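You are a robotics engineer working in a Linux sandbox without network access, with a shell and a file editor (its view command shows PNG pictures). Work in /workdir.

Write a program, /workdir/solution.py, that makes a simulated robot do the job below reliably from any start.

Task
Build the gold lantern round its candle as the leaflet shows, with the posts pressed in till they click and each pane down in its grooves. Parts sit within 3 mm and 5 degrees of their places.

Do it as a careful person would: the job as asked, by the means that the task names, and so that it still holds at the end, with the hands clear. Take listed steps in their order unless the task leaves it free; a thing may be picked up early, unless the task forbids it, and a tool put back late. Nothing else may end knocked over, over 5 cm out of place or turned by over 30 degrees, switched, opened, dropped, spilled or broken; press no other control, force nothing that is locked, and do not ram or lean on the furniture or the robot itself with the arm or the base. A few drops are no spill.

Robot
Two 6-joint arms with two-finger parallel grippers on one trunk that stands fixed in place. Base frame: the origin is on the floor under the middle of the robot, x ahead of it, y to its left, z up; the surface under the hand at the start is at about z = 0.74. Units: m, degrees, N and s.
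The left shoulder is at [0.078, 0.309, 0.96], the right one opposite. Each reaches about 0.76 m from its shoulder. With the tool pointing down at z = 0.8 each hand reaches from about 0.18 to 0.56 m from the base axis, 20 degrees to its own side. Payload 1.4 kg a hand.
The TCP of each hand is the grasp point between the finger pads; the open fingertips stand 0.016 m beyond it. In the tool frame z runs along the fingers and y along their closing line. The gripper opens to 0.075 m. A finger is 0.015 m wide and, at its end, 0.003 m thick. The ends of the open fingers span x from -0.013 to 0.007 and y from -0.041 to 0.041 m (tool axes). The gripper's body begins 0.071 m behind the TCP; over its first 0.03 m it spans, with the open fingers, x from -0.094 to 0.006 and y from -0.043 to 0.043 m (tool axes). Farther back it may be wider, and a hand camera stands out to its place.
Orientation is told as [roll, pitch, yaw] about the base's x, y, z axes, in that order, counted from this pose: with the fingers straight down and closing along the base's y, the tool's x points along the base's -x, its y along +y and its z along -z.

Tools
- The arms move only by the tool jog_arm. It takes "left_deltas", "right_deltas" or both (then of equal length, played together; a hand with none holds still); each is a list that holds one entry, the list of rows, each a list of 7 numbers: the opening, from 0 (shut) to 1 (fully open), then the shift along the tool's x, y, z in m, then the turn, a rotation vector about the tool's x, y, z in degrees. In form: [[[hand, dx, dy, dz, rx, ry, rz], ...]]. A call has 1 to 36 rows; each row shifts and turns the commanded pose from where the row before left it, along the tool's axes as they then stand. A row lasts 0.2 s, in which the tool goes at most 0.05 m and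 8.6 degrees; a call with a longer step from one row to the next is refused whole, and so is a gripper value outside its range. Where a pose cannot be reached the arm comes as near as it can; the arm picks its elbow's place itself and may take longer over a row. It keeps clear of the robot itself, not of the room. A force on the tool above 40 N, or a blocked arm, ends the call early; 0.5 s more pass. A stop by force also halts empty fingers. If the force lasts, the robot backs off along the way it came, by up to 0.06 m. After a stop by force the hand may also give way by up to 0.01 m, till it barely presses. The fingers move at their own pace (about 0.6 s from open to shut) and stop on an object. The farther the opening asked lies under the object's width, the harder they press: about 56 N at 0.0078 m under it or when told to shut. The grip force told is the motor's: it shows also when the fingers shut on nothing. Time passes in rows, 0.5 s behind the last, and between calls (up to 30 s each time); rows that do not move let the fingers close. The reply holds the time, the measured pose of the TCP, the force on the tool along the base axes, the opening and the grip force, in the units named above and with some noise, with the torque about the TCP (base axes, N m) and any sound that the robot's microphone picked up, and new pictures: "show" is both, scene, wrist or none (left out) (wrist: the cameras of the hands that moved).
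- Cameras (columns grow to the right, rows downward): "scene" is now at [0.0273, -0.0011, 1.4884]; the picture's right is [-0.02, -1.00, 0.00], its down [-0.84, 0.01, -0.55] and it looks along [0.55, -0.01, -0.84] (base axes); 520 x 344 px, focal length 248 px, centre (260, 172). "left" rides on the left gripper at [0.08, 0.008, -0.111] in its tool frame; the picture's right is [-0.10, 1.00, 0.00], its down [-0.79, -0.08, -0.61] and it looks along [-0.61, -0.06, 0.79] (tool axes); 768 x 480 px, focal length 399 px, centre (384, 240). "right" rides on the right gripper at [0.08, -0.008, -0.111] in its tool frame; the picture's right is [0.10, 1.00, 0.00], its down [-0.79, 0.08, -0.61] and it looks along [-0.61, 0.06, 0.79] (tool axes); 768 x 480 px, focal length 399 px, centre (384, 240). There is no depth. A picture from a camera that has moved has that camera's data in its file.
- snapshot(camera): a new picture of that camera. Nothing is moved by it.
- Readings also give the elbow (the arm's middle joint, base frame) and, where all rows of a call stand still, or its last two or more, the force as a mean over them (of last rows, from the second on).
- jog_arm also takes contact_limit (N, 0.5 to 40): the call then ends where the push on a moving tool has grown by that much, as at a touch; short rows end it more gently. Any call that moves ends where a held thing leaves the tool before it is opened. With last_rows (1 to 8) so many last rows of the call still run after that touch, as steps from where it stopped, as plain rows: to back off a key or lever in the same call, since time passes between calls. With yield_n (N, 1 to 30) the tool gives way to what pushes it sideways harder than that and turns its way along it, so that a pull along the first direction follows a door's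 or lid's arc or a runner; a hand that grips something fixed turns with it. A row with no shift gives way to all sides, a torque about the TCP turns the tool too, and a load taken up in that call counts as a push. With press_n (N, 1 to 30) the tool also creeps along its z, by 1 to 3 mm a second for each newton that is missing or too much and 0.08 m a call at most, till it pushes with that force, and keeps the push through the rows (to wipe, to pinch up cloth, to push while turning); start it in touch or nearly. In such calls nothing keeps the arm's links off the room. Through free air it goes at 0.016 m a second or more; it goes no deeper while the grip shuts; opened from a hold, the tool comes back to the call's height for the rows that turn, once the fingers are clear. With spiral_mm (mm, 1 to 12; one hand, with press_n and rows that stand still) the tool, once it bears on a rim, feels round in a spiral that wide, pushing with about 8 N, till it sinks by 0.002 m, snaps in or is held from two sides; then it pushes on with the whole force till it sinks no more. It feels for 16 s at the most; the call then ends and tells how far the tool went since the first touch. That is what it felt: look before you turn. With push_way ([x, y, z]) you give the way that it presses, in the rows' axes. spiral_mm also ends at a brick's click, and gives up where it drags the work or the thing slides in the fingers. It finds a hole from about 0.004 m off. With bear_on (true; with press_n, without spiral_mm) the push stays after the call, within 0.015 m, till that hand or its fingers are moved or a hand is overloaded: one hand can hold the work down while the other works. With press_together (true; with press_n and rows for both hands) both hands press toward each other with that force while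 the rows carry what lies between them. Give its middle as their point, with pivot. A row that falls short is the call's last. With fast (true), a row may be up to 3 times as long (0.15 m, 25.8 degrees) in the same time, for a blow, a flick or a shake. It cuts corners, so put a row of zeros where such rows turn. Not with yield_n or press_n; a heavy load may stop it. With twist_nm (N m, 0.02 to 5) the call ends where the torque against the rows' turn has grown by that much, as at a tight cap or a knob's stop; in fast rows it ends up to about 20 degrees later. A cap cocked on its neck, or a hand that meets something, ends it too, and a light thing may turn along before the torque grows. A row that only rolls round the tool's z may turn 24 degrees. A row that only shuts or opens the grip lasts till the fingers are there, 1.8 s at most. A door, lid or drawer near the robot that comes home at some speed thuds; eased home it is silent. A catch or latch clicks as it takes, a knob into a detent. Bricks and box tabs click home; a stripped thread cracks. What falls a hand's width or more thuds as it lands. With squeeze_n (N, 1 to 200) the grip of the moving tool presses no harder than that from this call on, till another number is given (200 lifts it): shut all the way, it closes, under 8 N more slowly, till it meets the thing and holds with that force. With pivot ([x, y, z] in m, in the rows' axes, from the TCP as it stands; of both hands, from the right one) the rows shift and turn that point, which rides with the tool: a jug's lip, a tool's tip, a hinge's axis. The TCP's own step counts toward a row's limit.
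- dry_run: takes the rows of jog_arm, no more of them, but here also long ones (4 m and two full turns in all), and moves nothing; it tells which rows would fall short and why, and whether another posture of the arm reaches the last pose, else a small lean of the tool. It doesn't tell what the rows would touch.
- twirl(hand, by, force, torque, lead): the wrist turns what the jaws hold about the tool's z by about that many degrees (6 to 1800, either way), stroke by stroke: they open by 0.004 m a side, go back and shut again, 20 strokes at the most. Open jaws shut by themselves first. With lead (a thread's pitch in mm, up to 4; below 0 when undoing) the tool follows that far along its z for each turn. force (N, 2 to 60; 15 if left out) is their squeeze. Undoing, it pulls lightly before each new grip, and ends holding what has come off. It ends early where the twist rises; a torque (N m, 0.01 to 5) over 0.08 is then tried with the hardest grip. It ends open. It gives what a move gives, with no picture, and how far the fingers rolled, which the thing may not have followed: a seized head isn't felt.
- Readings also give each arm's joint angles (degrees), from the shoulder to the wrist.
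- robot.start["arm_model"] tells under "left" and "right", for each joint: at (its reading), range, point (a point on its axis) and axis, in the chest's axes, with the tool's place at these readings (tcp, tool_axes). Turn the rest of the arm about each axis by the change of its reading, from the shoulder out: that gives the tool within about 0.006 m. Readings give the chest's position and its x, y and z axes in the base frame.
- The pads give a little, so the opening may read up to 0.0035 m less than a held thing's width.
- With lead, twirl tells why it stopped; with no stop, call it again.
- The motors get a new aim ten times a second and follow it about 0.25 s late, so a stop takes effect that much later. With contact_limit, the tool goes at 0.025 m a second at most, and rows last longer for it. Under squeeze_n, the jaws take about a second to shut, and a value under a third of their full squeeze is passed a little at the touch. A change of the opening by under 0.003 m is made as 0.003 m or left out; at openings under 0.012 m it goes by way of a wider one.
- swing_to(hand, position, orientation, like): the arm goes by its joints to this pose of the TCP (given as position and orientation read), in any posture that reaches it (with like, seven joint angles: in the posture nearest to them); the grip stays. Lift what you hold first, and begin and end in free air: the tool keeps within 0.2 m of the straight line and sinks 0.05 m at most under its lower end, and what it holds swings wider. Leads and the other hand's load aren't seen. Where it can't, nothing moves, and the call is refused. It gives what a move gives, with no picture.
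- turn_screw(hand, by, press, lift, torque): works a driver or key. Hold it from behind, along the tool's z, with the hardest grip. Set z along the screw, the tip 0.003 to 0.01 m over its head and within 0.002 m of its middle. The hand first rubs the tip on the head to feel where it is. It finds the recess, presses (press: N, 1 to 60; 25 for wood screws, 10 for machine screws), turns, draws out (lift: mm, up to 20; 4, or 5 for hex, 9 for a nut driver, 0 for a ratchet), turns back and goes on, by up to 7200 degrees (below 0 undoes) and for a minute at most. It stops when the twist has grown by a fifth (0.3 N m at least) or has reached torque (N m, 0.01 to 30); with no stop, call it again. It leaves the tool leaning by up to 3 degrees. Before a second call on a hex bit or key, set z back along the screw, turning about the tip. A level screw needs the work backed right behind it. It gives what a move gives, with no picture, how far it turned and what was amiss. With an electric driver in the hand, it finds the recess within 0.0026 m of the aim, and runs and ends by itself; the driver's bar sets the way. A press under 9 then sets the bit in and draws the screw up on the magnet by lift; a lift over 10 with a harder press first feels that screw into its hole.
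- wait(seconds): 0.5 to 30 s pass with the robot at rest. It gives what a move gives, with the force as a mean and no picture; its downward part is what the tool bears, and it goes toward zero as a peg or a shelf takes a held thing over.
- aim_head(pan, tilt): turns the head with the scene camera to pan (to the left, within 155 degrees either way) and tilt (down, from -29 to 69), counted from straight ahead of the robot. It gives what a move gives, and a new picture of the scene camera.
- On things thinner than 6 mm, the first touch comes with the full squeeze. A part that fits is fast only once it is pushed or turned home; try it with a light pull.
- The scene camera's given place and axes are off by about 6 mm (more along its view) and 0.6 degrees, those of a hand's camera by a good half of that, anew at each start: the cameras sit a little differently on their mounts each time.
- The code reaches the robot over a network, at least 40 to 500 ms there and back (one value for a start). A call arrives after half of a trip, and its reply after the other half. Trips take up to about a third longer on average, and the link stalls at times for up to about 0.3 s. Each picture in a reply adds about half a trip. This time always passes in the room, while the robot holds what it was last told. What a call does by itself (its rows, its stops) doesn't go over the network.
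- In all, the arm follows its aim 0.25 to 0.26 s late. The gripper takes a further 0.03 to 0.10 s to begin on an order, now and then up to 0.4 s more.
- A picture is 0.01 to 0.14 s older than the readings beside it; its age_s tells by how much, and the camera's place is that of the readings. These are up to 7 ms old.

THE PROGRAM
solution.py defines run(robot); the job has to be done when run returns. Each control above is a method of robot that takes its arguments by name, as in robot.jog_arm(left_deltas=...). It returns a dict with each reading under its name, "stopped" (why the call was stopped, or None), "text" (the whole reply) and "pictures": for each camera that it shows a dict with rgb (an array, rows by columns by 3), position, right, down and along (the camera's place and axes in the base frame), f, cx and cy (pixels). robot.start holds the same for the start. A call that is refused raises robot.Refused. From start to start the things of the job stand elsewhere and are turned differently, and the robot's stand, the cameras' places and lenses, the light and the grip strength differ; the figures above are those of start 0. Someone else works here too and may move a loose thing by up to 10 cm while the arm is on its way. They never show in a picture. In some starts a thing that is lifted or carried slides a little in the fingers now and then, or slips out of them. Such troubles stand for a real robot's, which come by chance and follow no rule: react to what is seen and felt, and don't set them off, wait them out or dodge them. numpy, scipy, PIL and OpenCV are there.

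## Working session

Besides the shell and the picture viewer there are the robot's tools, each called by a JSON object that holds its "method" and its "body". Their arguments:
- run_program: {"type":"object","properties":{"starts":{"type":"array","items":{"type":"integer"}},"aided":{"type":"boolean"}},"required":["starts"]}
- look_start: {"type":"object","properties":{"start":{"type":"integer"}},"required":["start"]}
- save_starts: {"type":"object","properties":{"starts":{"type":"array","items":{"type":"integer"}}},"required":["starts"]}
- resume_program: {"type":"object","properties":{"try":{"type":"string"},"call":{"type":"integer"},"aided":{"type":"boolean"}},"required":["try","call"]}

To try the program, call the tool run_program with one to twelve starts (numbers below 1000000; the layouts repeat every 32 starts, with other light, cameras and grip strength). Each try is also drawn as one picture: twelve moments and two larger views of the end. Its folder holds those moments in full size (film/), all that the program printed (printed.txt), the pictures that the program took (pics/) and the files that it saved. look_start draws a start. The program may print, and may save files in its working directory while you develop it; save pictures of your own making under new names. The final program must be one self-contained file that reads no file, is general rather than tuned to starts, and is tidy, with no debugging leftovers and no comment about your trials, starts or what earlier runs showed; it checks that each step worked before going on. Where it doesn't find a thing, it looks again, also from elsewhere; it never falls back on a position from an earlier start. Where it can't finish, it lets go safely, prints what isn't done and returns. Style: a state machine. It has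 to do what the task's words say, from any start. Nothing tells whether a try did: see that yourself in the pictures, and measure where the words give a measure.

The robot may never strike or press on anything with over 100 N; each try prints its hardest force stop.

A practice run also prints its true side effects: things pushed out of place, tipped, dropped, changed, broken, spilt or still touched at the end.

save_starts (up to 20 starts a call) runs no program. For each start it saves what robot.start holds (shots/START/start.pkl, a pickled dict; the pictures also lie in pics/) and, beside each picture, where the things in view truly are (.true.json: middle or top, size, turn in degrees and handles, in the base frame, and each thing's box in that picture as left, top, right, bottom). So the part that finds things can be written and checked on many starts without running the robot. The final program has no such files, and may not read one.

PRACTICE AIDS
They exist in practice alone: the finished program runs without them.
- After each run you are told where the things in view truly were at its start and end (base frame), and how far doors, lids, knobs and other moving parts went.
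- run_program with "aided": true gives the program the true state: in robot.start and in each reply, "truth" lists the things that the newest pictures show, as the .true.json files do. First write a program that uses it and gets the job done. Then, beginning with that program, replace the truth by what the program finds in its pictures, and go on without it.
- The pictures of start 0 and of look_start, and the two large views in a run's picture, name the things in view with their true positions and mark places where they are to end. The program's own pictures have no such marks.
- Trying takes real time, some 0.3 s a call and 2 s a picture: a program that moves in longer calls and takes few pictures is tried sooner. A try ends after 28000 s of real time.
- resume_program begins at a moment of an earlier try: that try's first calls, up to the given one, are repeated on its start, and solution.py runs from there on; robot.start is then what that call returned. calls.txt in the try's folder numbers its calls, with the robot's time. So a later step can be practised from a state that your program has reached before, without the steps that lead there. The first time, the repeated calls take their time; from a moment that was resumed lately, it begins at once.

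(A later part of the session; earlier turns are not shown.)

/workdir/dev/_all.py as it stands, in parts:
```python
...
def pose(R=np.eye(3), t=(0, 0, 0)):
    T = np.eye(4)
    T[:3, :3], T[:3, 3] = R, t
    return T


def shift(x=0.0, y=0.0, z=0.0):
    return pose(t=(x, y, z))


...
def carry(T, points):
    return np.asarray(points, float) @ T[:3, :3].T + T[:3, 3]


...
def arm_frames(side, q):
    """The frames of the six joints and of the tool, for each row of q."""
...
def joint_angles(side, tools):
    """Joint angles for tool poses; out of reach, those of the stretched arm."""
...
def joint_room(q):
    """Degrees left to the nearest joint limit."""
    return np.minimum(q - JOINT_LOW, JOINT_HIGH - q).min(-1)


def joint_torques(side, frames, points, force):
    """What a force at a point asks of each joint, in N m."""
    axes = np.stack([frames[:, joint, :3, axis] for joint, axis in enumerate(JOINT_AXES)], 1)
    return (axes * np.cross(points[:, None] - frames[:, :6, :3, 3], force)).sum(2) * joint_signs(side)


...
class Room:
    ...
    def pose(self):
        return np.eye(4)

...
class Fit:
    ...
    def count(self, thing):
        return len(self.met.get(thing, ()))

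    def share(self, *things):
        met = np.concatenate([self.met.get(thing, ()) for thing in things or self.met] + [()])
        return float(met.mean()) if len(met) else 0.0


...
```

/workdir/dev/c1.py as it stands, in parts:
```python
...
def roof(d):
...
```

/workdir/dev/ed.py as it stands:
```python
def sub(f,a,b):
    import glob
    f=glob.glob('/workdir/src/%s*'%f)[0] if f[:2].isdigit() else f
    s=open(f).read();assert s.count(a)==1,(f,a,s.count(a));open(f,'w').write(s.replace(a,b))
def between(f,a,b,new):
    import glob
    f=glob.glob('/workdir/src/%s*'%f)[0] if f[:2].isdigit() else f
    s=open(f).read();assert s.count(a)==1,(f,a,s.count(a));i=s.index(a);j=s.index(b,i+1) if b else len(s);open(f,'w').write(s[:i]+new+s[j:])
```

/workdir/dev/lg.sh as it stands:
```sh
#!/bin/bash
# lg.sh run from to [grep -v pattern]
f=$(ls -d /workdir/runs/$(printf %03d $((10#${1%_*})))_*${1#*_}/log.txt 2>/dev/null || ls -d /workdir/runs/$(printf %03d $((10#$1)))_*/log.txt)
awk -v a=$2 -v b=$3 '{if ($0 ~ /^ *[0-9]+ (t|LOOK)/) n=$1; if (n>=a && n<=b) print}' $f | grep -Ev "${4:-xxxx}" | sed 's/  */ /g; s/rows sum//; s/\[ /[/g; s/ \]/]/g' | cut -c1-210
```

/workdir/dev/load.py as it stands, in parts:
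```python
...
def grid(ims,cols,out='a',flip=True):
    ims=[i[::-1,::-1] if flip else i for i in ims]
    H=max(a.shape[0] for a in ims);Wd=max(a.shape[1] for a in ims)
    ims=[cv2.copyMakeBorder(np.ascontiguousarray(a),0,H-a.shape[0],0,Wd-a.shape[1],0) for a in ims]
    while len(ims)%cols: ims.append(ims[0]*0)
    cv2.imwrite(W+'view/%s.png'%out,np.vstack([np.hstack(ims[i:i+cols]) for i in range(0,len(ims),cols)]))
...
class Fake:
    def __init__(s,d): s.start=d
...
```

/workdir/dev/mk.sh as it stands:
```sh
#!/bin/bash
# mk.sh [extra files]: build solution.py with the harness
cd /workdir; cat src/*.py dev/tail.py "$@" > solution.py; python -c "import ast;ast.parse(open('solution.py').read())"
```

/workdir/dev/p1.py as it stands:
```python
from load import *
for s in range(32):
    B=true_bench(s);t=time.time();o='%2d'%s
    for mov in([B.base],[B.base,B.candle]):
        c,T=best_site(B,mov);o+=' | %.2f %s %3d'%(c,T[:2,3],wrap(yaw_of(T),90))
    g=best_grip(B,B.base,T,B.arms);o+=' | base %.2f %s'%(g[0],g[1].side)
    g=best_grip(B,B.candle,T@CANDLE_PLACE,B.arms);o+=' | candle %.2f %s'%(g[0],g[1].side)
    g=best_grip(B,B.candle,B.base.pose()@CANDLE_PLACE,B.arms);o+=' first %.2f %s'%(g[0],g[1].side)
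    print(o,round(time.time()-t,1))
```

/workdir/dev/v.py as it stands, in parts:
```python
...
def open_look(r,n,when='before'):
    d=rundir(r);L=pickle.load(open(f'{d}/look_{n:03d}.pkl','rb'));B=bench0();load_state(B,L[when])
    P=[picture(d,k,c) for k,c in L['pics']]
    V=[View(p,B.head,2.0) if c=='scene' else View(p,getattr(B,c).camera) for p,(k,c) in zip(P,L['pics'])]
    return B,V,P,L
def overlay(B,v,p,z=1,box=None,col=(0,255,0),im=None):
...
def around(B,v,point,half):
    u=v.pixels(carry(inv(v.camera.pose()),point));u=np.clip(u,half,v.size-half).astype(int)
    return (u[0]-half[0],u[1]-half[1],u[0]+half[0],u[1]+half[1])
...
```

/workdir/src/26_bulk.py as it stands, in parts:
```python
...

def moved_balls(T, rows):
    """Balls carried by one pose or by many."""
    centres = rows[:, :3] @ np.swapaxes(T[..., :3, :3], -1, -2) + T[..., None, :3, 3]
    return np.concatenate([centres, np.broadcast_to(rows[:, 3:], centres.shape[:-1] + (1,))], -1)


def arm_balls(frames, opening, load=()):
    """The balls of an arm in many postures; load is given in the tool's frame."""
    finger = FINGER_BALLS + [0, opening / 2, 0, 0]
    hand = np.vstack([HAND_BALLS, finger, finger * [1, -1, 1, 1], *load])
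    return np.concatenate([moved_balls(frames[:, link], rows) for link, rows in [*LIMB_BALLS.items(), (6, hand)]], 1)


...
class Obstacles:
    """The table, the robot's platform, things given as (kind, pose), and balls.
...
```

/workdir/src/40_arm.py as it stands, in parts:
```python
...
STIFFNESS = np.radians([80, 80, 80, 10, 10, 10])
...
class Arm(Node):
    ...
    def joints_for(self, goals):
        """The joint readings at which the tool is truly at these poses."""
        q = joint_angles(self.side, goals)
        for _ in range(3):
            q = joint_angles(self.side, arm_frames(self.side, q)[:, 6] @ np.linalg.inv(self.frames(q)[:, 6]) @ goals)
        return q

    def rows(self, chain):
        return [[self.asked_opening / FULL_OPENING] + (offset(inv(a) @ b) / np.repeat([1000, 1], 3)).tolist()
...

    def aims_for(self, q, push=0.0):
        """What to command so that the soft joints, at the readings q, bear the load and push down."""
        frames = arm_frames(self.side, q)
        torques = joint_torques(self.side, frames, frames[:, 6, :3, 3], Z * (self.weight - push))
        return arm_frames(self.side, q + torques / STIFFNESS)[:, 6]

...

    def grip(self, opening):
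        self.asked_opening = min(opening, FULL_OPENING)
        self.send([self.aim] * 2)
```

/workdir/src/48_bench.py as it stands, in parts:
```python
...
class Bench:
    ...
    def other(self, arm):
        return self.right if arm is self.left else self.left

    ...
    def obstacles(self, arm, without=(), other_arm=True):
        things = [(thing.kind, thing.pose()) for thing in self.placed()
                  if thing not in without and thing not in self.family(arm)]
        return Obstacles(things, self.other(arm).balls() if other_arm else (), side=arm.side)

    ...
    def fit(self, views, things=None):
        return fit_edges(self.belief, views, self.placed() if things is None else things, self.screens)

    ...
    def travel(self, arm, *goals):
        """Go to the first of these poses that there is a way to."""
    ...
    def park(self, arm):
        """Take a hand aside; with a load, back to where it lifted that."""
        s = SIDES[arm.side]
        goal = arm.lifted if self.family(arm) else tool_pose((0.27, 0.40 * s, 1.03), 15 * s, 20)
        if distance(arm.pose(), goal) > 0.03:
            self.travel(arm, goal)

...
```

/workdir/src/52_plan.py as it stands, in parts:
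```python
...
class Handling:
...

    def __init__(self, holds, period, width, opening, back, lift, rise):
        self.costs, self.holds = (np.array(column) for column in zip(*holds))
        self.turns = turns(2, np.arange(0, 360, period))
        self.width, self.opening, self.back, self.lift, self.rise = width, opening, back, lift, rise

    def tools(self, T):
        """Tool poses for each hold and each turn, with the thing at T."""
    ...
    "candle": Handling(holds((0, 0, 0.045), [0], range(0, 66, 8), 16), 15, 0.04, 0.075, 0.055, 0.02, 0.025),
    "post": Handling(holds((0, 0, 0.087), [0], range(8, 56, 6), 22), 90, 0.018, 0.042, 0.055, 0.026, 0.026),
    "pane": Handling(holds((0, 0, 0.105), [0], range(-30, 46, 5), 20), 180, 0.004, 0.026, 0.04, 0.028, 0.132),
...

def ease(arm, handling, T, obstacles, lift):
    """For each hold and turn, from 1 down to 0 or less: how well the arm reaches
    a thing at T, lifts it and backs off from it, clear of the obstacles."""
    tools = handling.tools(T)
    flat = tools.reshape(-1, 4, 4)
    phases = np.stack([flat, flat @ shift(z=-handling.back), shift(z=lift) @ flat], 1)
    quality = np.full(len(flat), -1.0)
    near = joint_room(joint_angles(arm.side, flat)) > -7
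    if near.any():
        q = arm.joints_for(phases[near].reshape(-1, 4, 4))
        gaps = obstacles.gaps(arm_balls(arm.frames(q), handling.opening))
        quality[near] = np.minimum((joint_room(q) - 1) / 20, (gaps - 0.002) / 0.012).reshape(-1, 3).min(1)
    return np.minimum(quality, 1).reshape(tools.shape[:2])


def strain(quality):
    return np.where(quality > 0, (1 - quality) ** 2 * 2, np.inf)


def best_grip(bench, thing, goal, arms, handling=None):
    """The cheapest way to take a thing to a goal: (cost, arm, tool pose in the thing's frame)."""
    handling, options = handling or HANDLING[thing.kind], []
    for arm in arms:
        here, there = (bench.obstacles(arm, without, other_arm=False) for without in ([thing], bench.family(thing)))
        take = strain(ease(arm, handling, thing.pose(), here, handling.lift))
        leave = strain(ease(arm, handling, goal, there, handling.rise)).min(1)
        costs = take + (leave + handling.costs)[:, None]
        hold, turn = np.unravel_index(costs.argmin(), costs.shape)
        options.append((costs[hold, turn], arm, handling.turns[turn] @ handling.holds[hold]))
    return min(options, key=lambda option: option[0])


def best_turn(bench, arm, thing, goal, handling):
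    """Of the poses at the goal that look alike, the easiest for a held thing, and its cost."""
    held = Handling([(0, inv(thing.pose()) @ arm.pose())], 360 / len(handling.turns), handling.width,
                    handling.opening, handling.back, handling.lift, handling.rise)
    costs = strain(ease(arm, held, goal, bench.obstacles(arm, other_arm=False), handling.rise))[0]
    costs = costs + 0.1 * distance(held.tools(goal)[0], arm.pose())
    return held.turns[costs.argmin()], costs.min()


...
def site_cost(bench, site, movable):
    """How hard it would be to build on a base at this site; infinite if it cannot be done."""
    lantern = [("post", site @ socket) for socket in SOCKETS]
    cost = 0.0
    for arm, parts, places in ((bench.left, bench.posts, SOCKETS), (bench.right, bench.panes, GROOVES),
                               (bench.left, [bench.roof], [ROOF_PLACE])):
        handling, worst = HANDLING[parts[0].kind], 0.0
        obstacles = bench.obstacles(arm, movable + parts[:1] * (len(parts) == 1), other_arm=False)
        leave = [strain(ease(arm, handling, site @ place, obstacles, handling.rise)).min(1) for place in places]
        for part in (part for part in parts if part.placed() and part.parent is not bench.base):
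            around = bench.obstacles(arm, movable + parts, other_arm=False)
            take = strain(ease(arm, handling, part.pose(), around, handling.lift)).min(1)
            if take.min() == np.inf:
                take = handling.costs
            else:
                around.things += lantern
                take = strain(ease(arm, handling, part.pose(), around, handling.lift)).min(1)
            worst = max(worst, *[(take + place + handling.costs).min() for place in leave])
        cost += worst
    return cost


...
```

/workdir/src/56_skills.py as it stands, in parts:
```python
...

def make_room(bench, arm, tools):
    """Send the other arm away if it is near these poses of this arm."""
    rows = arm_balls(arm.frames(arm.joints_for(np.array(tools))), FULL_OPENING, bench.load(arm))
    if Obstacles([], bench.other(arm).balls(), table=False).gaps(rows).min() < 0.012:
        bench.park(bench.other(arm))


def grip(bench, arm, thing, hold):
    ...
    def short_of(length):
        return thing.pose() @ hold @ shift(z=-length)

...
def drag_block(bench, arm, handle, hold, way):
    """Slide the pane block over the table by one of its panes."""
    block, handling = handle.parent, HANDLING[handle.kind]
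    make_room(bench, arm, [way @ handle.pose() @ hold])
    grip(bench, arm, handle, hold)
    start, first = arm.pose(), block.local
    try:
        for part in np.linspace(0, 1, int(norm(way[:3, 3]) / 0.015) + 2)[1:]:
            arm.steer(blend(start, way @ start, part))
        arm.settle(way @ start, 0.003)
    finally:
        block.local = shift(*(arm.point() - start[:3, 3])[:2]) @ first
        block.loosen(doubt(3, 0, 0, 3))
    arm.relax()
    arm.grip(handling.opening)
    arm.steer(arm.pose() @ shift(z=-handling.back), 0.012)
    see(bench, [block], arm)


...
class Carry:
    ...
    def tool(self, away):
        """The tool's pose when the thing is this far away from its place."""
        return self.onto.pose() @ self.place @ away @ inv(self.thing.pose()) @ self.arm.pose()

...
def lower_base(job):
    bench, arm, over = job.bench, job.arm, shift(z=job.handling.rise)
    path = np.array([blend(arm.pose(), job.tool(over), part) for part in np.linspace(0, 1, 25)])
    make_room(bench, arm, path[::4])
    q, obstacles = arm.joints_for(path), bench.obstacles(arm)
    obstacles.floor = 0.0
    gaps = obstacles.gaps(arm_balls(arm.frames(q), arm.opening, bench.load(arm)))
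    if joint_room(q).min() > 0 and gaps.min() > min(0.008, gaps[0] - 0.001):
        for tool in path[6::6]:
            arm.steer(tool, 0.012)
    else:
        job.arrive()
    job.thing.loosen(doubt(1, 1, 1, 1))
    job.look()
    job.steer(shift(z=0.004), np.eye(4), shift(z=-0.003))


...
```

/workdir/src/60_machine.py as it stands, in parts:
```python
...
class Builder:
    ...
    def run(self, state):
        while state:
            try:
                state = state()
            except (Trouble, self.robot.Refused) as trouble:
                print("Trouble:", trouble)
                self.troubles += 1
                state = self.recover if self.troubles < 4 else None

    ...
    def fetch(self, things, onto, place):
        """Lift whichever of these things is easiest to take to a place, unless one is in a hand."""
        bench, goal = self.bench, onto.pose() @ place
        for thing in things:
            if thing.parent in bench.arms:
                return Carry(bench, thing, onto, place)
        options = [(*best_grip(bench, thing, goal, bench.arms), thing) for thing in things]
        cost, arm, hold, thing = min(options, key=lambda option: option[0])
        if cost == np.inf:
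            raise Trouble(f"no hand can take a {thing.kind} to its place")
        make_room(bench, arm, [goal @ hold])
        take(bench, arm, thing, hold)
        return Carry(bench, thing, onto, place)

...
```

```bash
cd /workdir/dev; python - <<'E'
from ed import *
between('40','    def aims_for','    def move','''    def bent(self, q, push):
        """The posture to command so that the soft joints, at the readings q, bear the load and push down."""
        frames = arm_frames(self.side, q)
        return q + joint_torques(self.side, frames, frames[:, 6, :3, 3], Z * (self.weight - push)) / STIFFNESS

    def aims_for(self, q, push=0.0):
        return arm_frames(self.side, self.bent(q, push))[:, 6]

''')
between('52','def ease(','def strain','''def ease(arm, handling, T, obstacles, lift, push=0.0):
    """For each hold and turn, from 1 down to 0 or less: how well the arm reaches a thing
    at T, pushes it down, lifts it and backs off from it, clear of the obstacles."""
    tools = handling.tools(T)
    flat = tools.reshape(-1, 4, 4)
    phases = np.stack([flat, flat @ shift(z=-handling.back), shift(z=lift) @ flat], 1)
    quality = np.full(len(flat), -1.0)
    near = joint_room(joint_angles(arm.side, flat)) > -7
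    if near.any():
        q = arm.joints_for(phases[near].reshape(-1, 4, 4))
        gaps = obstacles.gaps(arm_balls(arm.frames(q), handling.opening))
        quality[near] = np.minimum((joint_room(q) - 1) / 20, (gaps - 0.002) / 0.012).reshape(-1, 3).min(1)
        if push:
            q = arm.bent(q[::3], push)
            gaps = Obstacles([], table=False, side=arm.side).gaps(arm_balls(arm_frames(arm.side, q), handling.width))
            quality[near] = np.minimum(quality[near], np.minimum(joint_room(q) / 8, gaps / 0.015))
    return np.minimum(quality, 1).reshape(tools.shape[:2])


''')
sub('52','''    def __init__(self, holds, period, width, opening, back, lift, rise):
''','''    def __init__(self, holds, period, width, opening, back, lift, rise, push=0.0):
''')
sub('52','''= width, opening, back, lift, rise
''','''= width, opening, back, lift, rise
        self.push = push
''')
sub('52','''0.018, 0.042, 0.055, 0.026, 0.026)''','''0.018, 0.042, 0.055, 0.026, 0.026, 36)''')
sub('52','''goal, there, handling.rise))''','''goal, there, handling.rise, handling.push))''')
sub('52','''handling.opening, handling.back, handling.lift, handling.rise)
''','''handling.opening, handling.back, handling.lift, handling.rise, handling.push)
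''')
sub('52','''other_arm=False), handling.rise))[0]''','''other_arm=False), held.rise, held.push))[0]''')
sub('52','''site @ place, obstacles, handling.rise)).min(1) for place in places]''','''site @ place, obstacles, handling.rise, handling.push)).min(1)
                 for place in places]''')
between('56','def make_room','def grip','')
sub('56','''    for _ in range(3):
        make_room(bench, arm, [short_of(handling.back), short_of(0)])
''','''    bench.park(bench.other(arm))
    for _ in range(3):
''')
sub('56','''    make_room(bench, arm, [way @ handle.pose() @ hold])
''','')
sub('56','''        for _ in range(3):
            over = self.tool(shift(z=self.handling.rise))
            make_room(self.bench, self.arm, [over, self.tool(np.eye(4))])
            self.bench.travel(self.arm, over)
''','''        self.bench.park(self.bench.other(self.arm))
        for _ in range(3):
            self.bench.travel(self.arm, self.tool(shift(z=self.handling.rise)))
''')
sub('56','''    make_room(bench, arm, path[::4])
''','')
sub('60','''        make_room(bench, arm, [goal @ hold])
''','')
sub('60',"self.troubles < 4","self.troubles < 6")
E
python p1.py; cd ..; bash dev/mk.sh
```

```text
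 0 | 0.84 [ 0.34 -0.09] -12 | 0.84 [ 0.34 -0.09] -12 | base 0.00 right | candle 0.00 left first 0.13 right 6.4
 1 | 0.64 [ 0.36 -0.05]   3 | 0.64 [ 0.36 -0.05]   3 | base 0.00 left | candle 0.27 left first 0.27 left 6.1
 2 | 0.71 [ 0.32 -0.05]   3 | 0.71 [ 0.32 -0.05]   3 | base 0.00 left | candle 0.00 right first 0.00 right 6.0
 3 | 0.44 [ 0.32 -0.05]   3 | 0.44 [ 0.32 -0.05]   3 | base 0.00 left | candle 0.00 left first 0.00 left 6.5
 4 | 0.74 [ 0.36 -0.05]   3 | 0.74 [ 0.36 -0.05]   3 | base 0.00 left | candle 0.29 right first 0.29 right 6.3
 5 | 2.16 [ 0.38 -0.01]   3 | 1.68 [ 0.38 -0.09] -12 | base 0.00 left | candle 0.00 right first 0.00 right 5.7
 6 | 0.24 [ 0.32 -0.05]   3 | 0.24 [ 0.32 -0.05]   3 | base 0.00 left | candle 0.00 right first 0.00 right 4.8
 7 | 0.34 [ 0.32 -0.09]   3 | 0.23 [ 0.32 -0.05]   3 | base 0.00 right | candle 0.00 left first 0.00 right 5.2
 8 | 1.68 [ 0.44 -0.07] -12 | 1.23 [ 0.32 -0.17] -12 | base 0.00 right | candle 0.00 right first 0.00 right 6.7
 9 | 1.21 [ 0.36 -0.05]   3 | 1.21 [ 0.36 -0.05]   3 | base 0.00 right | candle 1.53 right first 1.53 right 6.4
10 | 0.23 [ 0.32 -0.05]   3 | 0.23 [ 0.32 -0.05]   3 | base 0.00 left | candle 0.00 right first 0.00 right 3.9
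11 | 0.66 [0.36 0.03]   3 | 0.66 [0.36 0.03]   3 | base 0.00 left | candle 0.32 right first 0.32 right 6.6
12 | 0.71 [ 0.34 -0.01]   3 | 0.38 [ 0.32 -0.05]   3 | base 0.00 left | candle 0.27 left first 0.27 left 6.6
13 | 0.83 [ 0.32 -0.13]   3 | 0.83 [ 0.32 -0.13]   3 | base 0.00 right | candle 0.00 right first 0.00 right 6.9
14 | 0.35 [ 0.32 -0.05]   3 | 0.35 [ 0.32 -0.05]   3 | base 0.00 right | candle 0.01 left first 0.13 right 6.4
15 | 0.23 [ 0.32 -0.05]   3 | 0.23 [ 0.32 -0.05]   3 | base 0.00 right | candle 0.00 right first 0.00 right 3.7
16 | 2.09 [ 0.32 -0.05]   3 | 2.09 [ 0.32 -0.05]   3 | base 0.00 left | candle 0.00 right first 0.00 right 6.8
17 | 0.99 [ 0.36 -0.05]   3 | 0.99 [ 0.36 -0.05]   3 | base 0.00 right | candle 0.00 left first 0.13 left 6.3
18 | 1.42 [ 0.32 -0.17] -12 | 1.42 [ 0.32 -0.17] -12 | base 0.00 right | candle 0.00 right first 0.00 right 6.6
19 | 0.91 [ 0.34 -0.09]   3 | 0.54 [ 0.32 -0.09] -12 | base 0.00 right | candle 0.00 left first 0.00 right 6.1
20 | 0.52 [ 0.32 -0.07] -12 | 0.52 [ 0.32 -0.07] -12 | base 0.00 left | candle 0.00 right first 0.00 right 6.2
21 | 0.98 [ 0.32 -0.01]   3 | 0.81 [ 0.32 -0.05]   3 | base 0.00 right | candle 0.00 left first 0.00 left 6.3
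22 | 1.23 [ 0.44 -0.01] -12 | 0.40 [ 0.32 -0.01]   3 | base 0.00 left | candle 0.00 left first 0.00 left 5.9
23 | 0.24 [ 0.32 -0.07]   3 | 0.24 [ 0.32 -0.07]   3 | base 0.13 right | candle 0.00 left first 0.13 right 3.6
24 | 0.40 [ 0.32 -0.01]   3 | 0.30 [ 0.32 -0.03]   3 | base 0.00 left | candle 0.00 left first 0.00 left 3.3
25 | 0.44 [ 0.32 -0.01]   3 | 0.44 [ 0.32 -0.01]   3 | base 0.00 left | candle 0.00 right first 0.13 left 3.7
26 | 1.11 [ 0.38 -0.01]   3 | 1.04 [ 0.38 -0.05]   3 | base 0.27 left | candle 0.00 right first 0.18 right 6.2
27 | 0.48 [ 0.34 -0.01]   3 | 0.23 [ 0.32 -0.05]   3 | base 0.00 left | candle 0.00 right first 0.00 right 5.2
28 | 0.87 [ 0.32 -0.05]   3 | 0.78 [ 0.32 -0.11]   3 | base 0.00 left | candle 0.00 right first 0.00 right 6.4
29 | 0.86 [ 0.34 -0.07] -12 | 0.56 [ 0.32 -0.11]   3 | base 0.00 right | candle 0.00 left first 0.00 left 5.4
30 | 1.27 [ 0.32 -0.09] -12 | 1.27 [ 0.32 -0.09] -12 | base 0.00 left | candle 0.00 right first 0.00 right 6.2
31 | 0.23 [ 0.32 -0.05]   3 | 0.23 [ 0.32 -0.05]   3 | base 0.00 right | candle 0.00 right first 0.00 right 4.4
```

{"method": "run_program", "body": {"starts": [1,2,4,5,9,10,11,12,13,14,16,30], "aided": true}}

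```text
start 1: the program ran to its end; ended at 617 s after 452 calls; force stops 0; side effects: none; picture: runs/022_start1/film.png
truly, at the start (base frame, m): lantern base middle [0.438, 0.1, 0.754], turned 64.0 degrees; lantern candle middle [0.606, 0.085, 0.78], turned 72.0 degrees; lantern roof middle [0.429, 0.366, 0.776], turned -68.0 degrees; trellis pane middle [0.366, -0.253, 0.804], turned -123.0 degrees; trellis pane middle [0.408, -0.28, 0.804], turned -123.0 degrees; trellis pane middle [0.45, -0.307, 0.804], turned -123.0 degrees; trellis pane middle [0.492, -0.335, 0.804], turned -123.0 degrees; lantern post middle [0.649, 0.358, 0.813], turned -87.0 degrees; lantern post middle [0.652, 0.298, 0.813], turned -87.0 degrees; lantern post middle [0.655, 0.238, 0.813], turned -87.0 degrees; lantern post middle [0.658, 0.178, 0.813], turned -87.0 degrees; slotted block middle [0.429, -0.294, 0.753], turned -123.0 degrees; large crystal ball middle [0.56, -0.575, 0.757], turned -90.0 degrees; cross arm middle [0.425, -0.725, 0.761], turned -90.0 degrees
truly, at the end (base frame, m): lantern base middle [0.371, -0.058, 0.754], turned 3.0 degrees; lantern roof middle [0.371, -0.058, 0.908], turned -177.0 degrees; trellis pane middle [0.373, -0.106, 0.818], turned -177.0 degrees; trellis pane middle [0.322, -0.062, 0.818], turned -87.0 degrees; lantern post middle [0.416, -0.008, 0.814], turned -87.0 degrees; lantern post middle [0.325, -0.109, 0.814], turned -176.0 degrees; lantern post middle [0.421, -0.104, 0.814], turned -86.0 degrees; lantern post middle [0.32, -0.013, 0.814], turned -177.0 degrees; slotted block middle [0.429, -0.294, 0.753], turned -123.0 degrees; large crystal ball middle [0.56, -0.575, 0.757], turned -90.0 degrees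; cross arm middle [0.425, -0.725, 0.761], turned -90.0 degrees
calls 452 pics 115 real s 1026 cpu 121

start 2: the program ran to its end; ended at 961 s after 754 calls; force stops 0; side effects: none; picture: runs/022_start2/film.png
truly, at the start (base frame, m): lantern base middle [0.396, -0.049, 0.754], turned 107.0 degrees; lantern candle middle [0.434, -0.213, 0.78], turned 80.0 degrees; lantern roof middle [0.376, 0.192, 0.776], turned 84.0 degrees; trellis pane middle [0.416, -0.401, 0.804], turned -99.0 degrees; trellis pane middle [0.465, -0.409, 0.804], turned -99.0 degrees; trellis pane middle [0.514, -0.417, 0.804], turned -99.0 degrees; trellis pane middle [0.564, -0.424, 0.804], turned -99.0 degrees; lantern post middle [0.608, 0.2, 0.813], turned -114.0 degrees; lantern post middle [0.584, 0.146, 0.813], turned -114.0 degrees; lantern post middle [0.56, 0.091, 0.813], turned -114.0 degrees; lantern post middle [0.535, 0.036, 0.813], turned -114.0 degrees; slotted block middle [0.49, -0.413, 0.753], turned -99.0 degrees; large crystal ball middle [0.51, -0.675, 0.757], turned -90.0 degrees; cross arm middle [0.375, -0.825, 0.761], turned -90.0 degrees
truly, at the end (base frame, m): lantern base middle [0.325, -0.05, 0.754], turned 93.0 degrees; lantern candle middle [0.325, -0.05, 0.8], turned 84.0 degrees; lantern roof middle [0.376, 0.192, 0.776], turned 84.0 degrees; trellis pane middle [0.277, -0.052, 0.818], turned 93.0 degrees; trellis pane middle [0.328, -0.097, 0.818], turned 3.0 degrees; trellis pane middle [0.373, -0.047, 0.818], turned 93.0 degrees; trellis pane middle [0.323, -0.001, 0.818], turned 3.0 degrees; lantern post middle [0.275, -0.004, 0.814], turned -176.0 degrees; lantern post middle [0.371, 0.001, 0.814], turned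 -177.0 degrees; lantern post middle [0.376, -0.095, 0.814], turned -175.0 degrees; lantern post middle [0.28, -0.1, 0.814], turned -175.0 degrees; post block middle [0.572, 0.118, 0.75], turned -114.0 degrees; slotted block middle [0.495, -0.413, 0.753], turned -97.0 degrees
388 set_pane Trouble: the pane does not find its grooves
460 set_pane Trouble: the pane does not find its grooves
534 set_pane Trouble: the pane does not find its grooves
732 set_roof Trouble: the roof is not seen where it should be
743 set_roof Trouble: the roof is not seen where it should be
754 set_roof Trouble: the roof is not seen where it should be
calls 754 pics 195 real s 1552 cpu 174

start 4: the program ran to its end; ended at 773 s after 479 calls; force stops 0; side effects: none; picture: runs/022_start4/film.png
truly, at the start (base frame, m): lantern base middle [0.462, 0.148, 0.754], turned 106.0 degrees; lantern candle middle [0.648, -0.352, 0.78], turned 94.0 degrees; lantern roof middle [0.438, 0.383, 0.776], turned 76.0 degrees; trellis pane middle [0.396, -0.258, 0.804], turned -114.0 degrees; trellis pane middle [0.442, -0.278, 0.804], turned -114.0 degrees; trellis pane middle [0.488, -0.299, 0.804], turned -114.0 degrees; trellis pane middle [0.533, -0.319, 0.804], turned -114.0 degrees; lantern post middle [0.652, 0.294, 0.813], turned -87.0 degrees; lantern post middle [0.655, 0.234, 0.813], turned -87.0 degrees; lantern post middle [0.658, 0.174, 0.813], turned -87.0 degrees; lantern post middle [0.661, 0.115, 0.813], turned -87.0 degrees; slotted block middle [0.465, -0.288, 0.753], turned -114.0 degrees; post block middle [0.656, 0.204, 0.75], turned -87.0 degrees; large crystal ball middle [0.56, -0.575, 0.757], turned -90.0 degrees; cross arm middle [0.425, -0.725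, 0.761], turned -90.0 degrees; small crystal ball middle [0.56, -0.66, 0.755], turned -90.0 degrees
truly, at the end (base frame, m): lantern base middle [0.364, -0.057, 0.754], turned 93.0 degrees; lantern roof middle [0.364, -0.057, 0.908], turned -87.0 degrees; trellis pane middle [0.315, -0.059, 0.818], turned -88.0 degrees; lantern post middle [0.318, -0.107, 0.814], turned -177.0 degrees; lantern post middle [0.414, -0.102, 0.814], turned -87.0 degrees; lantern post middle [0.313, -0.011, 0.814], turned -178.0 degrees; slotted block middle [0.465, -0.288, 0.753], turned -114.0 degrees; large crystal ball middle [0.56, -0.575, 0.757], turned -90.0 degrees
350 set_pane Trouble: the right arm has no free way
357 set_pane Trouble: the right arm has no free way
calls 479 pics 123 real s 1320 cpu 230

start 5: the program ran to its end; ended at 838 s after 482 calls; force stops 0; side effects: none; picture: runs/022_start5/film.png
truly, at the start (base frame, m): lantern base middle [0.442, 0.006, 0.754], turned -140.0 degrees; lantern candle middle [0.383, -0.137, 0.78], turned 18.0 degrees; lantern roof middle [0.384, 0.194, 0.776], turned -98.0 degrees; trellis pane middle [0.527, -0.297, 0.804], turned -90.0 degrees; trellis pane middle [0.577, -0.297, 0.804], turned -90.0 degrees; trellis pane middle [0.627, -0.296, 0.804], turned -90.0 degrees; trellis pane middle [0.677, -0.296, 0.804], turned -90.0 degrees; lantern post middle [0.528, 0.364, 0.813], turned -87.0 degrees; lantern post middle [0.531, 0.304, 0.813], turned -87.0 degrees; lantern post middle [0.534, 0.244, 0.813], turned -87.0 degrees; lantern post middle [0.537, 0.184, 0.813], turned -87.0 degrees; post block middle [0.533, 0.274, 0.75], turned -87.0 degrees; slotted block middle [0.602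, -0.297, 0.753], turned -90.0 degrees
truly, at the end (base frame, m): lantern base middle [0.374, -0.09, 0.754], turned -102.0 degrees; lantern candle middle [0.375, -0.091, 0.8], turned 51.0 degrees; lantern roof middle [0.384, 0.194, 0.776], turned -98.0 degrees; trellis pane middle [0.523, -0.315, 0.804], turned -90.0 degrees; trellis pane middle [0.385, -0.043, 0.818], turned -12.0 degrees; trellis pane middle [0.421, -0.1, 0.818], turned 77.0 degrees; trellis pane middle [0.327, -0.079, 0.818], turned 78.0 degrees; lantern post middle [0.411, -0.147, 0.814], turned -102.0 degrees; lantern post middle [0.317, -0.127, 0.814], turned 168.0 degrees; lantern post middle [0.338, -0.033, 0.814], turned 168.0 degrees; lantern post middle [0.432, -0.053, 0.814], turned -102.0 degrees; post block middle [0.532, 0.274, 0.75], turned -87.0 degrees; slotted block middle [0.598, -0.305, 0.753], turned -90.0 degrees
438 return_block Trouble: the right arm was halted: out of reach
461 set_pane Trouble: no hand can take a pane to its place
469 set_pane Trouble: no hand can take a pane to its place
474 set_pane Trouble: no hand can take a pane to its place
478 set_pane Trouble: no hand can take a pane to its place
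482 set_pane Trouble: no hand can take a pane to its place
calls 482 pics 122 real s 1311 cpu 180

start 9: the program ran to its end; ended at 1003 s after 742 calls; force stops 0; side effects: none; picture: runs/022_start9/film.png
truly, at the start (base frame, m): lantern base middle [0.496, -0.139, 0.754], turned -78.0 degrees; lantern candle middle [0.772, -0.295, 0.78], turned 23.0 degrees; lantern roof middle [0.384, 0.352, 0.776], turned 177.0 degrees; trellis pane middle [0.477, -0.36, 0.804], turned -94.0 degrees; trellis pane middle [0.527, -0.364, 0.804], turned -94.0 degrees; trellis pane middle [0.577, -0.367, 0.804], turned -94.0 degrees; trellis pane middle [0.627, -0.371, 0.804], turned -94.0 degrees; lantern post middle [0.542, 0.37, 0.813], turned -93.0 degrees; lantern post middle [0.539, 0.311, 0.813], turned -93.0 degrees; lantern post middle [0.536, 0.251, 0.813], turned -93.0 degrees; lantern post middle [0.534, 0.191, 0.813], turned -93.0 degrees; slotted block middle [0.552, -0.365, 0.753], turned -94.0 degrees; post block middle [0.538, 0.281, 0.75], turned -93.0 degrees; lantern leaflet middle [0.712, 0.017, 0.873], turned -92.0 degrees
truly, at the end (base frame, m): lantern base middle [0.372, -0.048, 0.754], turned -87.0 degrees; lantern roof middle [0.373, -0.049, 0.908], turned -177.0 degrees; trellis pane middle [0.324, -0.051, 0.818], turned 93.0 degrees; trellis pane middle [0.374, -0.096, 0.818], turned -177.0 degrees; lantern post middle [0.422, -0.093, 0.814], turned -87.0 degrees; lantern post middle [0.321, -0.003, 0.814], turned -177.0 degrees; lantern post middle [0.417, 0.002, 0.814], turned -87.0 degrees; lantern post middle [0.327, -0.099, 0.814], turned -178.0 degrees; slotted block middle [0.549, -0.365, 0.753], turned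 -94.0 degrees; post block middle [0.537, 0.281, 0.75], turned -93.0 degrees; large crystal ball middle [0.56, -0.625, 0.757], turned -90.0 degrees
566 set_roof Trouble: the roof does not go down over the posts
636 set_roof Trouble: the roof does not go down over the posts
702 set_roof Trouble: the roof does not go down over the posts
calls 742 pics 191 real s 1599 cpu 198

start 10: the program ran to its end; ended at 635 s after 453 calls; force stops 0; side effects: none; picture: runs/022_start10/film.png
truly, at the start (base frame, m): lantern base middle [0.245, 0.024, 0.754], turned -165.0 degrees; lantern candle middle [0.467, -0.117, 0.78], turned 115.0 degrees; lantern roof middle [0.342, 0.309, 0.776], turned 109.0 degrees; trellis pane middle [0.271, -0.262, 0.804], turned -89.0 degrees; trellis pane middle [0.321, -0.261, 0.804], turned -89.0 degrees; trellis pane middle [0.371, -0.26, 0.804], turned -89.0 degrees; trellis pane middle [0.421, -0.259, 0.804], turned -89.0 degrees; lantern post middle [0.505, 0.167, 0.813], turned -99.0 degrees; lantern post middle [0.495, 0.108, 0.813], turned -99.0 degrees; lantern post middle [0.485, 0.048, 0.813], turned -99.0 degrees; lantern post middle [0.476, -0.011, 0.813], turned -99.0 degrees; slotted block middle [0.346, -0.26, 0.753], turned -89.0 degrees; post block middle [0.49, 0.078, 0.75], turned -99.0 degrees; lantern leaflet middle [0.69, -0.043, 0.873], turned -99.0 degrees
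truly, at the end (base frame, m): lantern base middle [0.308, -0.062, 0.754], turned -178.0 degrees; lantern roof middle [0.308, -0.062, 0.908], turned 2.0 degrees; trellis pane middle [0.306, -0.013, 0.818], turned -178.0 degrees; trellis pane middle [0.26, -0.064, 0.818], turned -88.0 degrees; lantern post middle [0.261, -0.112, 0.814], turned -177.0 degrees; lantern post middle [0.354, -0.012, 0.814], turned -87.0 degrees; lantern post middle [0.258, -0.016, 0.814], turned -177.0 degrees; slotted block middle [0.346, -0.26, 0.753], turned -89.0 degrees; large crystal ball middle [0.41, -0.675, 0.757], turned -90.0 degrees
calls 453 pics 116 real s 1013 cpu 154

start 11: the program ran to its end; ended at 706 s after 466 calls; force stops 0; side effects: none; picture: runs/022_start11/film.png
truly, at the start (base frame, m): lantern base middle [0.387, 0.048, 0.754], turned -39.0 degrees; lantern candle middle [0.218, 0.044, 0.78], turned 16.0 degrees; lantern roof middle [0.239, 0.338, 0.776], turned -16.0 degrees; trellis pane middle [0.304, -0.16, 0.804], turned -110.0 degrees; trellis pane middle [0.351, -0.177, 0.804], turned -110.0 degrees; trellis pane middle [0.398, -0.195, 0.804], turned -110.0 degrees; trellis pane middle [0.445, -0.212, 0.804], turned -110.0 degrees; lantern post middle [0.46, 0.365, 0.813], turned -117.0 degrees; lantern post middle [0.433, 0.311, 0.813], turned -117.0 degrees; lantern post middle [0.406, 0.257, 0.813], turned -117.0 degrees; lantern post middle [0.379, 0.204, 0.813], turned -117.0 degrees; slotted block middle [0.375, -0.186, 0.753], turned -110.0 degrees; lantern leaflet middle [0.653, 0.032, 0.873], turned -89.0 degrees; post block middle [0.42, 0.284, 0.75], turned -117.0 degrees
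truly, at the end (base frame, m): lantern base middle [0.365, 0.023, 0.754], turned -88.0 degrees; lantern roof middle [0.365, 0.023, 0.908], turned -178.0 degrees; trellis pane middle [0.317, 0.022, 0.818], turned -88.0 degrees; lantern post middle [0.315, 0.069, 0.814], turned 92.0 degrees; lantern post middle [0.319, -0.027, 0.814], turned 92.0 degrees; large crystal ball middle [0.41, -0.525, 0.757], turned -90.0 degrees; post block middle [0.419, 0.284, 0.75], turned -116.0 degrees; crystal drop middle [0.49, -0.555, 0.776], turned -90.0 degrees; slotted block middle [0.375, -0.186, 0.753], turned -110.0 degrees; small crystal ball middle [0.41, -0.61, 0.755], turned -90.0 degrees; crystal drop middle [0.49, -0.605, 0.776], turned -90.0 degrees; cross arm middle [0.275, -0.675, 0.761], turned -90.0 degrees; drop block middle [0.49, -0.63, 0.766], turned -90.0 degrees; crystal drop middle [0.49, -0.655, 0.776], turned -90.0 degrees; large crystal ball middle [0.405, -0.695, 0.757], turned -90.0 degrees; crystal drop middle [0.49, -0.705, 0.776], turned -90.0 degrees
calls 466 pics 115 real s 1091 cpu 128

start 12: the program ran to its end; ended at 710 s after 565 calls; force stops 0; side effects: none; picture: runs/022_start12/film.png
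truly, at the start (base frame, m): lantern base middle [0.357, 0.056, 0.754], turned -171.0 degrees; lantern candle middle [0.228, -0.136, 0.78], turned 118.0 degrees; lantern roof middle [0.252, 0.285, 0.776], turned 164.0 degrees; trellis pane middle [0.285, -0.279, 0.804], turned -86.0 degrees; trellis pane middle [0.334, -0.275, 0.804], turned -86.0 degrees; trellis pane middle [0.384, -0.271, 0.804], turned -86.0 degrees; trellis pane middle [0.434, -0.268, 0.804], turned -86.0 degrees; lantern post middle [0.431, 0.375, 0.813], turned -100.0 degrees; lantern post middle [0.421, 0.316, 0.813], turned -100.0 degrees; lantern post middle [0.41, 0.257, 0.813], turned -100.0 degrees; lantern post middle [0.4, 0.198, 0.813], turned -100.0 degrees; post block middle [0.416, 0.287, 0.75], turned -100.0 degrees; slotted block middle [0.359, -0.273, 0.753], turned -86.0 degrees; lantern leaflet middle [0.641, 0.05, 0.873], turned -74.0 degrees
truly, at the end (base frame, m): lantern base middle [0.325, -0.007, 0.754], turned -177.0 degrees; lantern candle middle [0.325, -0.007, 0.8], turned 136.0 degrees; lantern roof middle [0.252, 0.285, 0.776], turned 164.0 degrees; trellis pane middle [0.277, -0.01, 0.818], turned -88.0 degrees; trellis pane middle [0.328, -0.055, 0.818], turned -177.0 degrees; trellis pane middle [0.322, 0.041, 0.818], turned -177.0 degrees; trellis pane middle [0.373, -0.004, 0.818], turned -87.0 degrees; lantern post middle [0.275, 0.038, 0.814], turned 93.0 degrees; lantern post middle [0.28, -0.058, 0.814], turned 93.0 degrees; lantern post middle [0.37, 0.043, 0.814], turned -87.0 degrees; lantern post middle [0.375, -0.053, 0.814], turned -87.0 degrees; post block middle [0.415, 0.287, 0.75], turned -100.0 degrees; slotted block middle [0.359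, -0.273, 0.753], turned -86.0 degrees; large crystal ball middle [0.41, -0.575, 0.757], turned -90.0 degrees; crystal drop middle [0.49, -0.605, 0.776], turned -90.0 degrees; small crystal ball middle [0.41, -0.66, 0.755], turned -90.0 degrees
359 set_pane Trouble: the pane does not find its grooves
503 set_roof Trouble: the roof is not seen where it should be
517 set_roof Trouble: the roof is not seen where it should be
532 set_roof Trouble: the roof is not seen where it should be
549 set_roof Trouble: the roof is not seen where it should be
565 set_roof Trouble: the roof is not seen where it should be
calls 565 pics 156 real s 1089 cpu 98

start 13: the program ran to its end; ended at 667 s after 488 calls; force stops 0; side effects: none; picture: runs/022_start13/film.png
truly, at the start (base frame, m): lantern base middle [0.321, -0.185, 0.754], turned 135.0 degrees; lantern candle middle [0.51, -0.165, 0.78], turned 15.0 degrees; lantern roof middle [0.253, 0.055, 0.776], turned -3.0 degrees; trellis pane middle [0.352, -0.437, 0.804], turned -72.0 degrees; trellis pane middle [0.399, -0.422, 0.804], turned -72.0 degrees; trellis pane middle [0.447, -0.407, 0.804], turned -72.0 degrees; trellis pane middle [0.494, -0.392, 0.804], turned -72.0 degrees; lantern post middle [0.474, 0.258, 0.813], turned -119.0 degrees; lantern post middle [0.445, 0.206, 0.813], turned -119.0 degrees; lantern post middle [0.416, 0.153, 0.813], turned -119.0 degrees; lantern post middle [0.388, 0.101, 0.813], turned -119.0 degrees; large crystal ball middle [0.41, -0.675, 0.757], turned -90.0 degrees; slotted block middle [0.423, -0.414, 0.753], turned -72.0 degrees; post block middle [0.431, 0.179, 0.75], turned -119.0 degrees; cross arm middle [0.275, -0.825, 0.761], turned -90.0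 degrees; small crystal ball middle [0.41, -0.76, 0.755], turned -90.0 degrees
truly, at the end (base frame, m): lantern base middle [0.325, -0.132, 0.754], turned 92.0 degrees; lantern candle middle [0.325, -0.132, 0.8], turned 18.0 degrees; lantern roof middle [0.325, -0.132, 0.908], turned -88.0 degrees; trellis pane middle [0.277, -0.134, 0.818], turned 92.0 degrees; trellis pane middle [0.327, -0.18, 0.818], turned 2.0 degrees; trellis pane middle [0.323, -0.084, 0.818], turned 2.0 degrees; trellis pane middle [0.374, -0.131, 0.818], turned 92.0 degrees; lantern post middle [0.275, -0.086, 0.814], turned 93.0 degrees; lantern post middle [0.371, -0.082, 0.814], turned -176.0 degrees; lantern post middle [0.279, -0.182, 0.814], turned 94.0 degrees; lantern post middle [0.375, -0.178, 0.814], turned -87.0 degrees; slotted block middle [0.423, -0.414, 0.753], turned -72.0 degrees; post block middle [0.43, 0.18, 0.75], turned -118.0 degrees; large crystal ball middle [0.41, -0.675, 0.757], turned -90.0 degrees; crystal drop middle [0.49, -0.705, 0.776], turned -90.0 degrees
calls 488 pics 115 real s 1201 cpu 164

start 14: the program ran to its end; ended at 695 s after 493 calls; force stops 0; side effects: none; picture: runs/022_start14/film.png
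truly, at the start (base frame, m): lantern base middle [0.462, -0.145, 0.754], turned 138.0 degrees; lantern candle middle [0.529, 0.029, 0.78], turned 32.0 degrees; lantern roof middle [0.313, 0.156, 0.776], turned -152.0 degrees; trellis pane middle [0.24, -0.336, 0.804], turned -95.0 degrees; trellis pane middle [0.29, -0.341, 0.804], turned -96.0 degrees; trellis pane middle [0.339, -0.346, 0.804], turned -96.0 degrees; trellis pane middle [0.389, -0.351, 0.804], turned -96.0 degrees; lantern post middle [0.556, 0.303, 0.813], turned -91.0 degrees; lantern post middle [0.555, 0.243, 0.813], turned -91.0 degrees; lantern post middle [0.554, 0.183, 0.813], turned -91.0 degrees; lantern post middle [0.553, 0.123, 0.813], turned -91.0 degrees; slotted block middle [0.315, -0.344, 0.753], turned -96.0 degrees; post block middle [0.555, 0.213, 0.75], turned -91.0 degrees
truly, at the end (base frame, m): lantern base middle [0.318, -0.052, 0.754], turned -177.0 degrees; lantern candle middle [0.317, -0.053, 0.8], turned 36.0 degrees; lantern roof middle [0.313, 0.156, 0.776], turned -152.0 degrees; trellis pane middle [0.32, -0.1, 0.818], turned 3.0 degrees; trellis pane middle [0.27, -0.054, 0.818], turned 93.0 degrees; trellis pane middle [0.316, -0.004, 0.818], turned 3.0 degrees; trellis pane middle [0.366, -0.05, 0.818], turned 93.0 degrees; lantern post middle [0.369, -0.098, 0.814], turned -88.0 degrees; lantern post middle [0.364, -0.002, 0.814], turned -178.0 degrees; lantern post middle [0.268, -0.007, 0.814], turned -178.0 degrees; lantern post middle [0.273, -0.103, 0.814], turned -178.0 degrees; post block middle [0.554, 0.213, 0.75], turned -91.0 degrees; slotted block middle [0.314, -0.344, 0.753], turned -96.0 degrees; large crystal ball middle [0.46, -0.675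, 0.757], turned -90.0 degrees
438 set_roof Trouble: the roof is not seen where it should be
449 set_roof Trouble: the roof is not seen where it should be
460 set_roof Trouble: the roof is not seen where it should be
471 set_roof Trouble: the roof is not seen where it should be
482 set_roof Trouble: the roof is not seen where it should be
493 set_roof Trouble: the roof is not seen where it should be
calls 493 pics 138 real s 1069 cpu 115

start 16: the program ran to its end; ended at 742 s after 516 calls; force stops 0; side effects: none; picture: runs/022_start16/film.png
truly, at the start (base frame, m): lantern base middle [0.331, -0.047, 0.754], turned 120.0 degrees; lantern candle middle [0.518, -0.061, 0.78], turned -109.0 degrees; lantern roof middle [0.311, 0.175, 0.776], turned -67.0 degrees; trellis pane middle [0.423, -0.335, 0.804], turned -110.0 degrees; trellis pane middle [0.47, -0.352, 0.804], turned -110.0 degrees; trellis pane middle [0.517, -0.37, 0.804], turned -110.0 degrees; trellis pane middle [0.563, -0.387, 0.804], turned -110.0 degrees; lantern post middle [0.538, 0.235, 0.813], turned -83.0 degrees; lantern post middle [0.545, 0.175, 0.813], turned -83.0 degrees; lantern post middle [0.552, 0.116, 0.813], turned -83.0 degrees; lantern post middle [0.559, 0.056, 0.813], turned -83.0 degrees; post block middle [0.549, 0.145, 0.75], turned -83.0 degrees; slotted block middle [0.493, -0.361, 0.753], turned -110.0 degrees; lantern leaflet middle [0.727, -0.002, 0.873], turned -94.0 degrees
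truly, at the end (base frame, m): lantern base middle [0.364, -0.051, 0.754], turned 92.0 degrees; lantern roof middle [0.365, -0.052, 0.908], turned -178.0 degrees; trellis pane middle [0.316, -0.054, 0.818], turned -88.0 degrees; lantern post middle [0.414, -0.097, 0.814], turned -175.0 degrees; lantern post middle [0.318, -0.101, 0.814], turned -176.0 degrees; lantern post middle [0.314, -0.006, 0.814], turned -177.0 degrees; slotted block middle [0.502, -0.361, 0.753], turned -109.0 degrees; large crystal ball middle [0.46, -0.625, 0.757], turned -90.0 degrees; crystal drop middle [0.54, -0.655, 0.776], turned -90.0 degrees
calls 516 pics 122 real s 1212 cpu 161

start 30: the program ran to its end; ended at 731 s after 511 calls; force stops 0; side effects: none; picture: runs/022_start30/film.png
truly, at the start (base frame, m): lantern base middle [0.334, -0.109, 0.754], turned 142.0 degrees; lantern candle middle [0.341, -0.287, 0.78], turned -130.0 degrees; lantern roof middle [0.279, 0.156, 0.776], turned 82.0 degrees; trellis pane middle [0.43, -0.349, 0.804], turned -95.0 degrees; trellis pane middle [0.48, -0.353, 0.804], turned -95.0 degrees; trellis pane middle [0.529, -0.357, 0.804], turned -95.0 degrees; trellis pane middle [0.579, -0.361, 0.804], turned -95.0 degrees; lantern post middle [0.396, 0.223, 0.813], turned -90.0 degrees; lantern post middle [0.396, 0.163, 0.813], turned -90.0 degrees; lantern post middle [0.397, 0.103, 0.813], turned -90.0 degrees; lantern post middle [0.397, 0.043, 0.813], turned -90.0 degrees; large crystal ball middle [0.46, -0.675, 0.757], turned -90.0 degrees; post block middle [0.396, 0.133, 0.75], turned -90.0 degrees; slotted block middle [0.504, -0.355, 0.753], turned -95.0 degrees; cross arm middle [0.325, -0.825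, 0.761], turned -90.0 degrees; small crystal ball middle [0.46, -0.76, 0.755], turned -90.0 degrees
truly, at the end (base frame, m): lantern base middle [0.321, -0.103, 0.754], turned -176.0 degrees; lantern candle middle [0.32, -0.103, 0.8], turned -141.0 degrees; lantern roof middle [0.32, -0.103, 0.908], turned 94.0 degrees; trellis pane middle [0.273, -0.106, 0.818], turned 93.0 degrees; trellis pane middle [0.324, -0.151, 0.818], turned 3.0 degrees; trellis pane middle [0.317, -0.055, 0.818], turned 3.0 degrees; trellis pane middle [0.369, -0.101, 0.818], turned 93.0 degrees; lantern post middle [0.27, -0.058, 0.814], turned -86.0 degrees; lantern post middle [0.366, -0.052, 0.814], turned -85.0 degrees; lantern post middle [0.276, -0.154, 0.814], turned -86.0 degrees; lantern post middle [0.372, -0.148, 0.814], turned -86.0 degrees; slotted block middle [0.502, -0.354, 0.753], turned -95.0 degrees; post block middle [0.396, 0.133, 0.75], turned -90.0 degrees; large crystal ball middle [0.46, -0.675, 0.757], turned -90.0 degrees
calls 511 pics 122 real s 1162 cpu 109
```

```bash
cd /workdir; bash dev/lg.sh 022_start14 428 438 'miss|settle' | cut -c1-200;  bash dev/lg.sh 022_start2 724 732 'miss|settle' | grep LOOK| cut -c1-200; bash dev/lg.sh 022_start12 495 503 'miss|settle' | grep LOOK| cut -c1-200; cd dev; python - <<'E'
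from v import *
ims=[]
for r,n in(('022_14',438),('022_2',732),('022_12',503)):
    B,V,P,L=open_look(r,n,'before')
    f=B.fit(V);print(f.share(B.roof),f.count(B.roof))
    box=around(B,V[0],carry(B.roof.pose(),[0,0,0.02]),np.array([220,170]))
    ims.append(overlay(B,V[0],P[0],1.7,box))
    ims.append(cv2.resize(P[0]['rgb'][box[1]:box[3],box[0]:box[2],::-1],None,fx=1.7,fy=1.7,interpolation=cv2.INTER_CUBIC))
grid(ims,2)
E
```

```text
 428 t621.0 r 1  [-2.2 -3.5 -5.] at [275.4 -70.8 865.6] F [1.6, 0.2, 0.3] op 0.0031 
 429 t622.3 r 2  [0. 0. 0.] at [275. -70.7 865.4] F [2.4, 0.3, -0.6] op 0.0262 
 430 t623.8 r 4  [2.6 -0.2 -39.1] at [273.5 -86.1 899.8] F [-0.8, 0.1, -0.5] op 0.0262 
 432 LOOK r l base:32/0.72 roof:9/0.44 postB:147/0.99 paneB:96/0.99 candle:19/0.95 post0:140/0.86 post1:159/0.95 post2:166/0.90 post3:71/0.76 pane0:142/0.73 pane1:169/0.85 pane2:221/0.89 pane3:158/0.8
 LEFT pane1 right [1.03 -0.56 0.53 -0.35 -0.63 -0.26] [0.32 -0.08 -0.13 0.06 0.29 -0.11]
 432 t STATE set_roof
 434 t630.7 r 23  [195.4 -217. -176.4] at [267.4 -395.8 1022.5] F [0.4, -0.3, -0.1] op 0.0262 
 436 t635.5 l 17  [-65.9 140.2 136.4] at [296. 140.1 851.] F [0.6, -0.1, 0.4] op 0.06 
 437 LOOK l base:27/0.81 postB:92/1.00 post2:31/0.97 pane2:16/0.56 MISSING ['roof'] 0.3s
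 438 LOOK l base:28/0.86 postB:92/1.00 post2:31/0.94 pane2:16/0.56 MISSING ['roof'] 0.3s
 438 t TROUBLE Trouble('the roof is not seen where it should be')
 438 t STATE recover
 726 LOOK r l base:28/0.79 roof:22/0.82 postB:164/0.99 paneB:79/1.00 candle:22/0.95 post0:137/0.87 post1:65/0.85 post2:164/0.92 post3:172/0.94 pane0:236/0.90 pane1:147/0.84 pane2:131/0.74 pane3:189/0.
 731 LOOK l base:72/0.99 postB:84/1.00 post1:14/0.86 post2:43/0.74 pane0:64/0.83 MISSING ['roof'] 0.3s
 732 LOOK l base:72/1.00 postB:84/1.00 post1:14/0.86 post2:43/0.70 pane0:65/0.77 MISSING ['roof'] 0.3s
 497 LOOK r l base:23/0.57 roof:46/0.87 postB:47/0.98 paneB:94/0.99 candle:19/1.00 post0:73/0.74 post1:160/0.86 post2:128/0.84 post3:167/0.81 pane0:162/0.82 pane1:195/0.87 pane2:113/0.87 pane3:182/0.8
 502 LOOK l base:47/0.85 postB:75/1.00 post3:43/0.79 pane1:42/0.71 MISSING ['roof'] 0.3s
 503 LOOK l base:47/0.83 postB:75/1.00 post3:43/0.77 pane1:43/0.65 MISSING ['roof'] 0.3s
0.46774193548387094 62Traceback (most recent call last):
  File "<stdin>", line 4, in <module>
  File "/workdir/dev/v.py", line 16, in open_look
    d=rundir(r);L=pickle.load(open(f'{d}/look_{n:03d}.pkl','rb'));B=bench0();load_state(B,L[when])
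                              ~~~~^^^^^^^^^^^^^^^^^^^^^^^^^^^^^^
FileNotFoundError: [Errno 2] No such file or directory: '/workdir/runs/022_start12/look_732.pkl'
```

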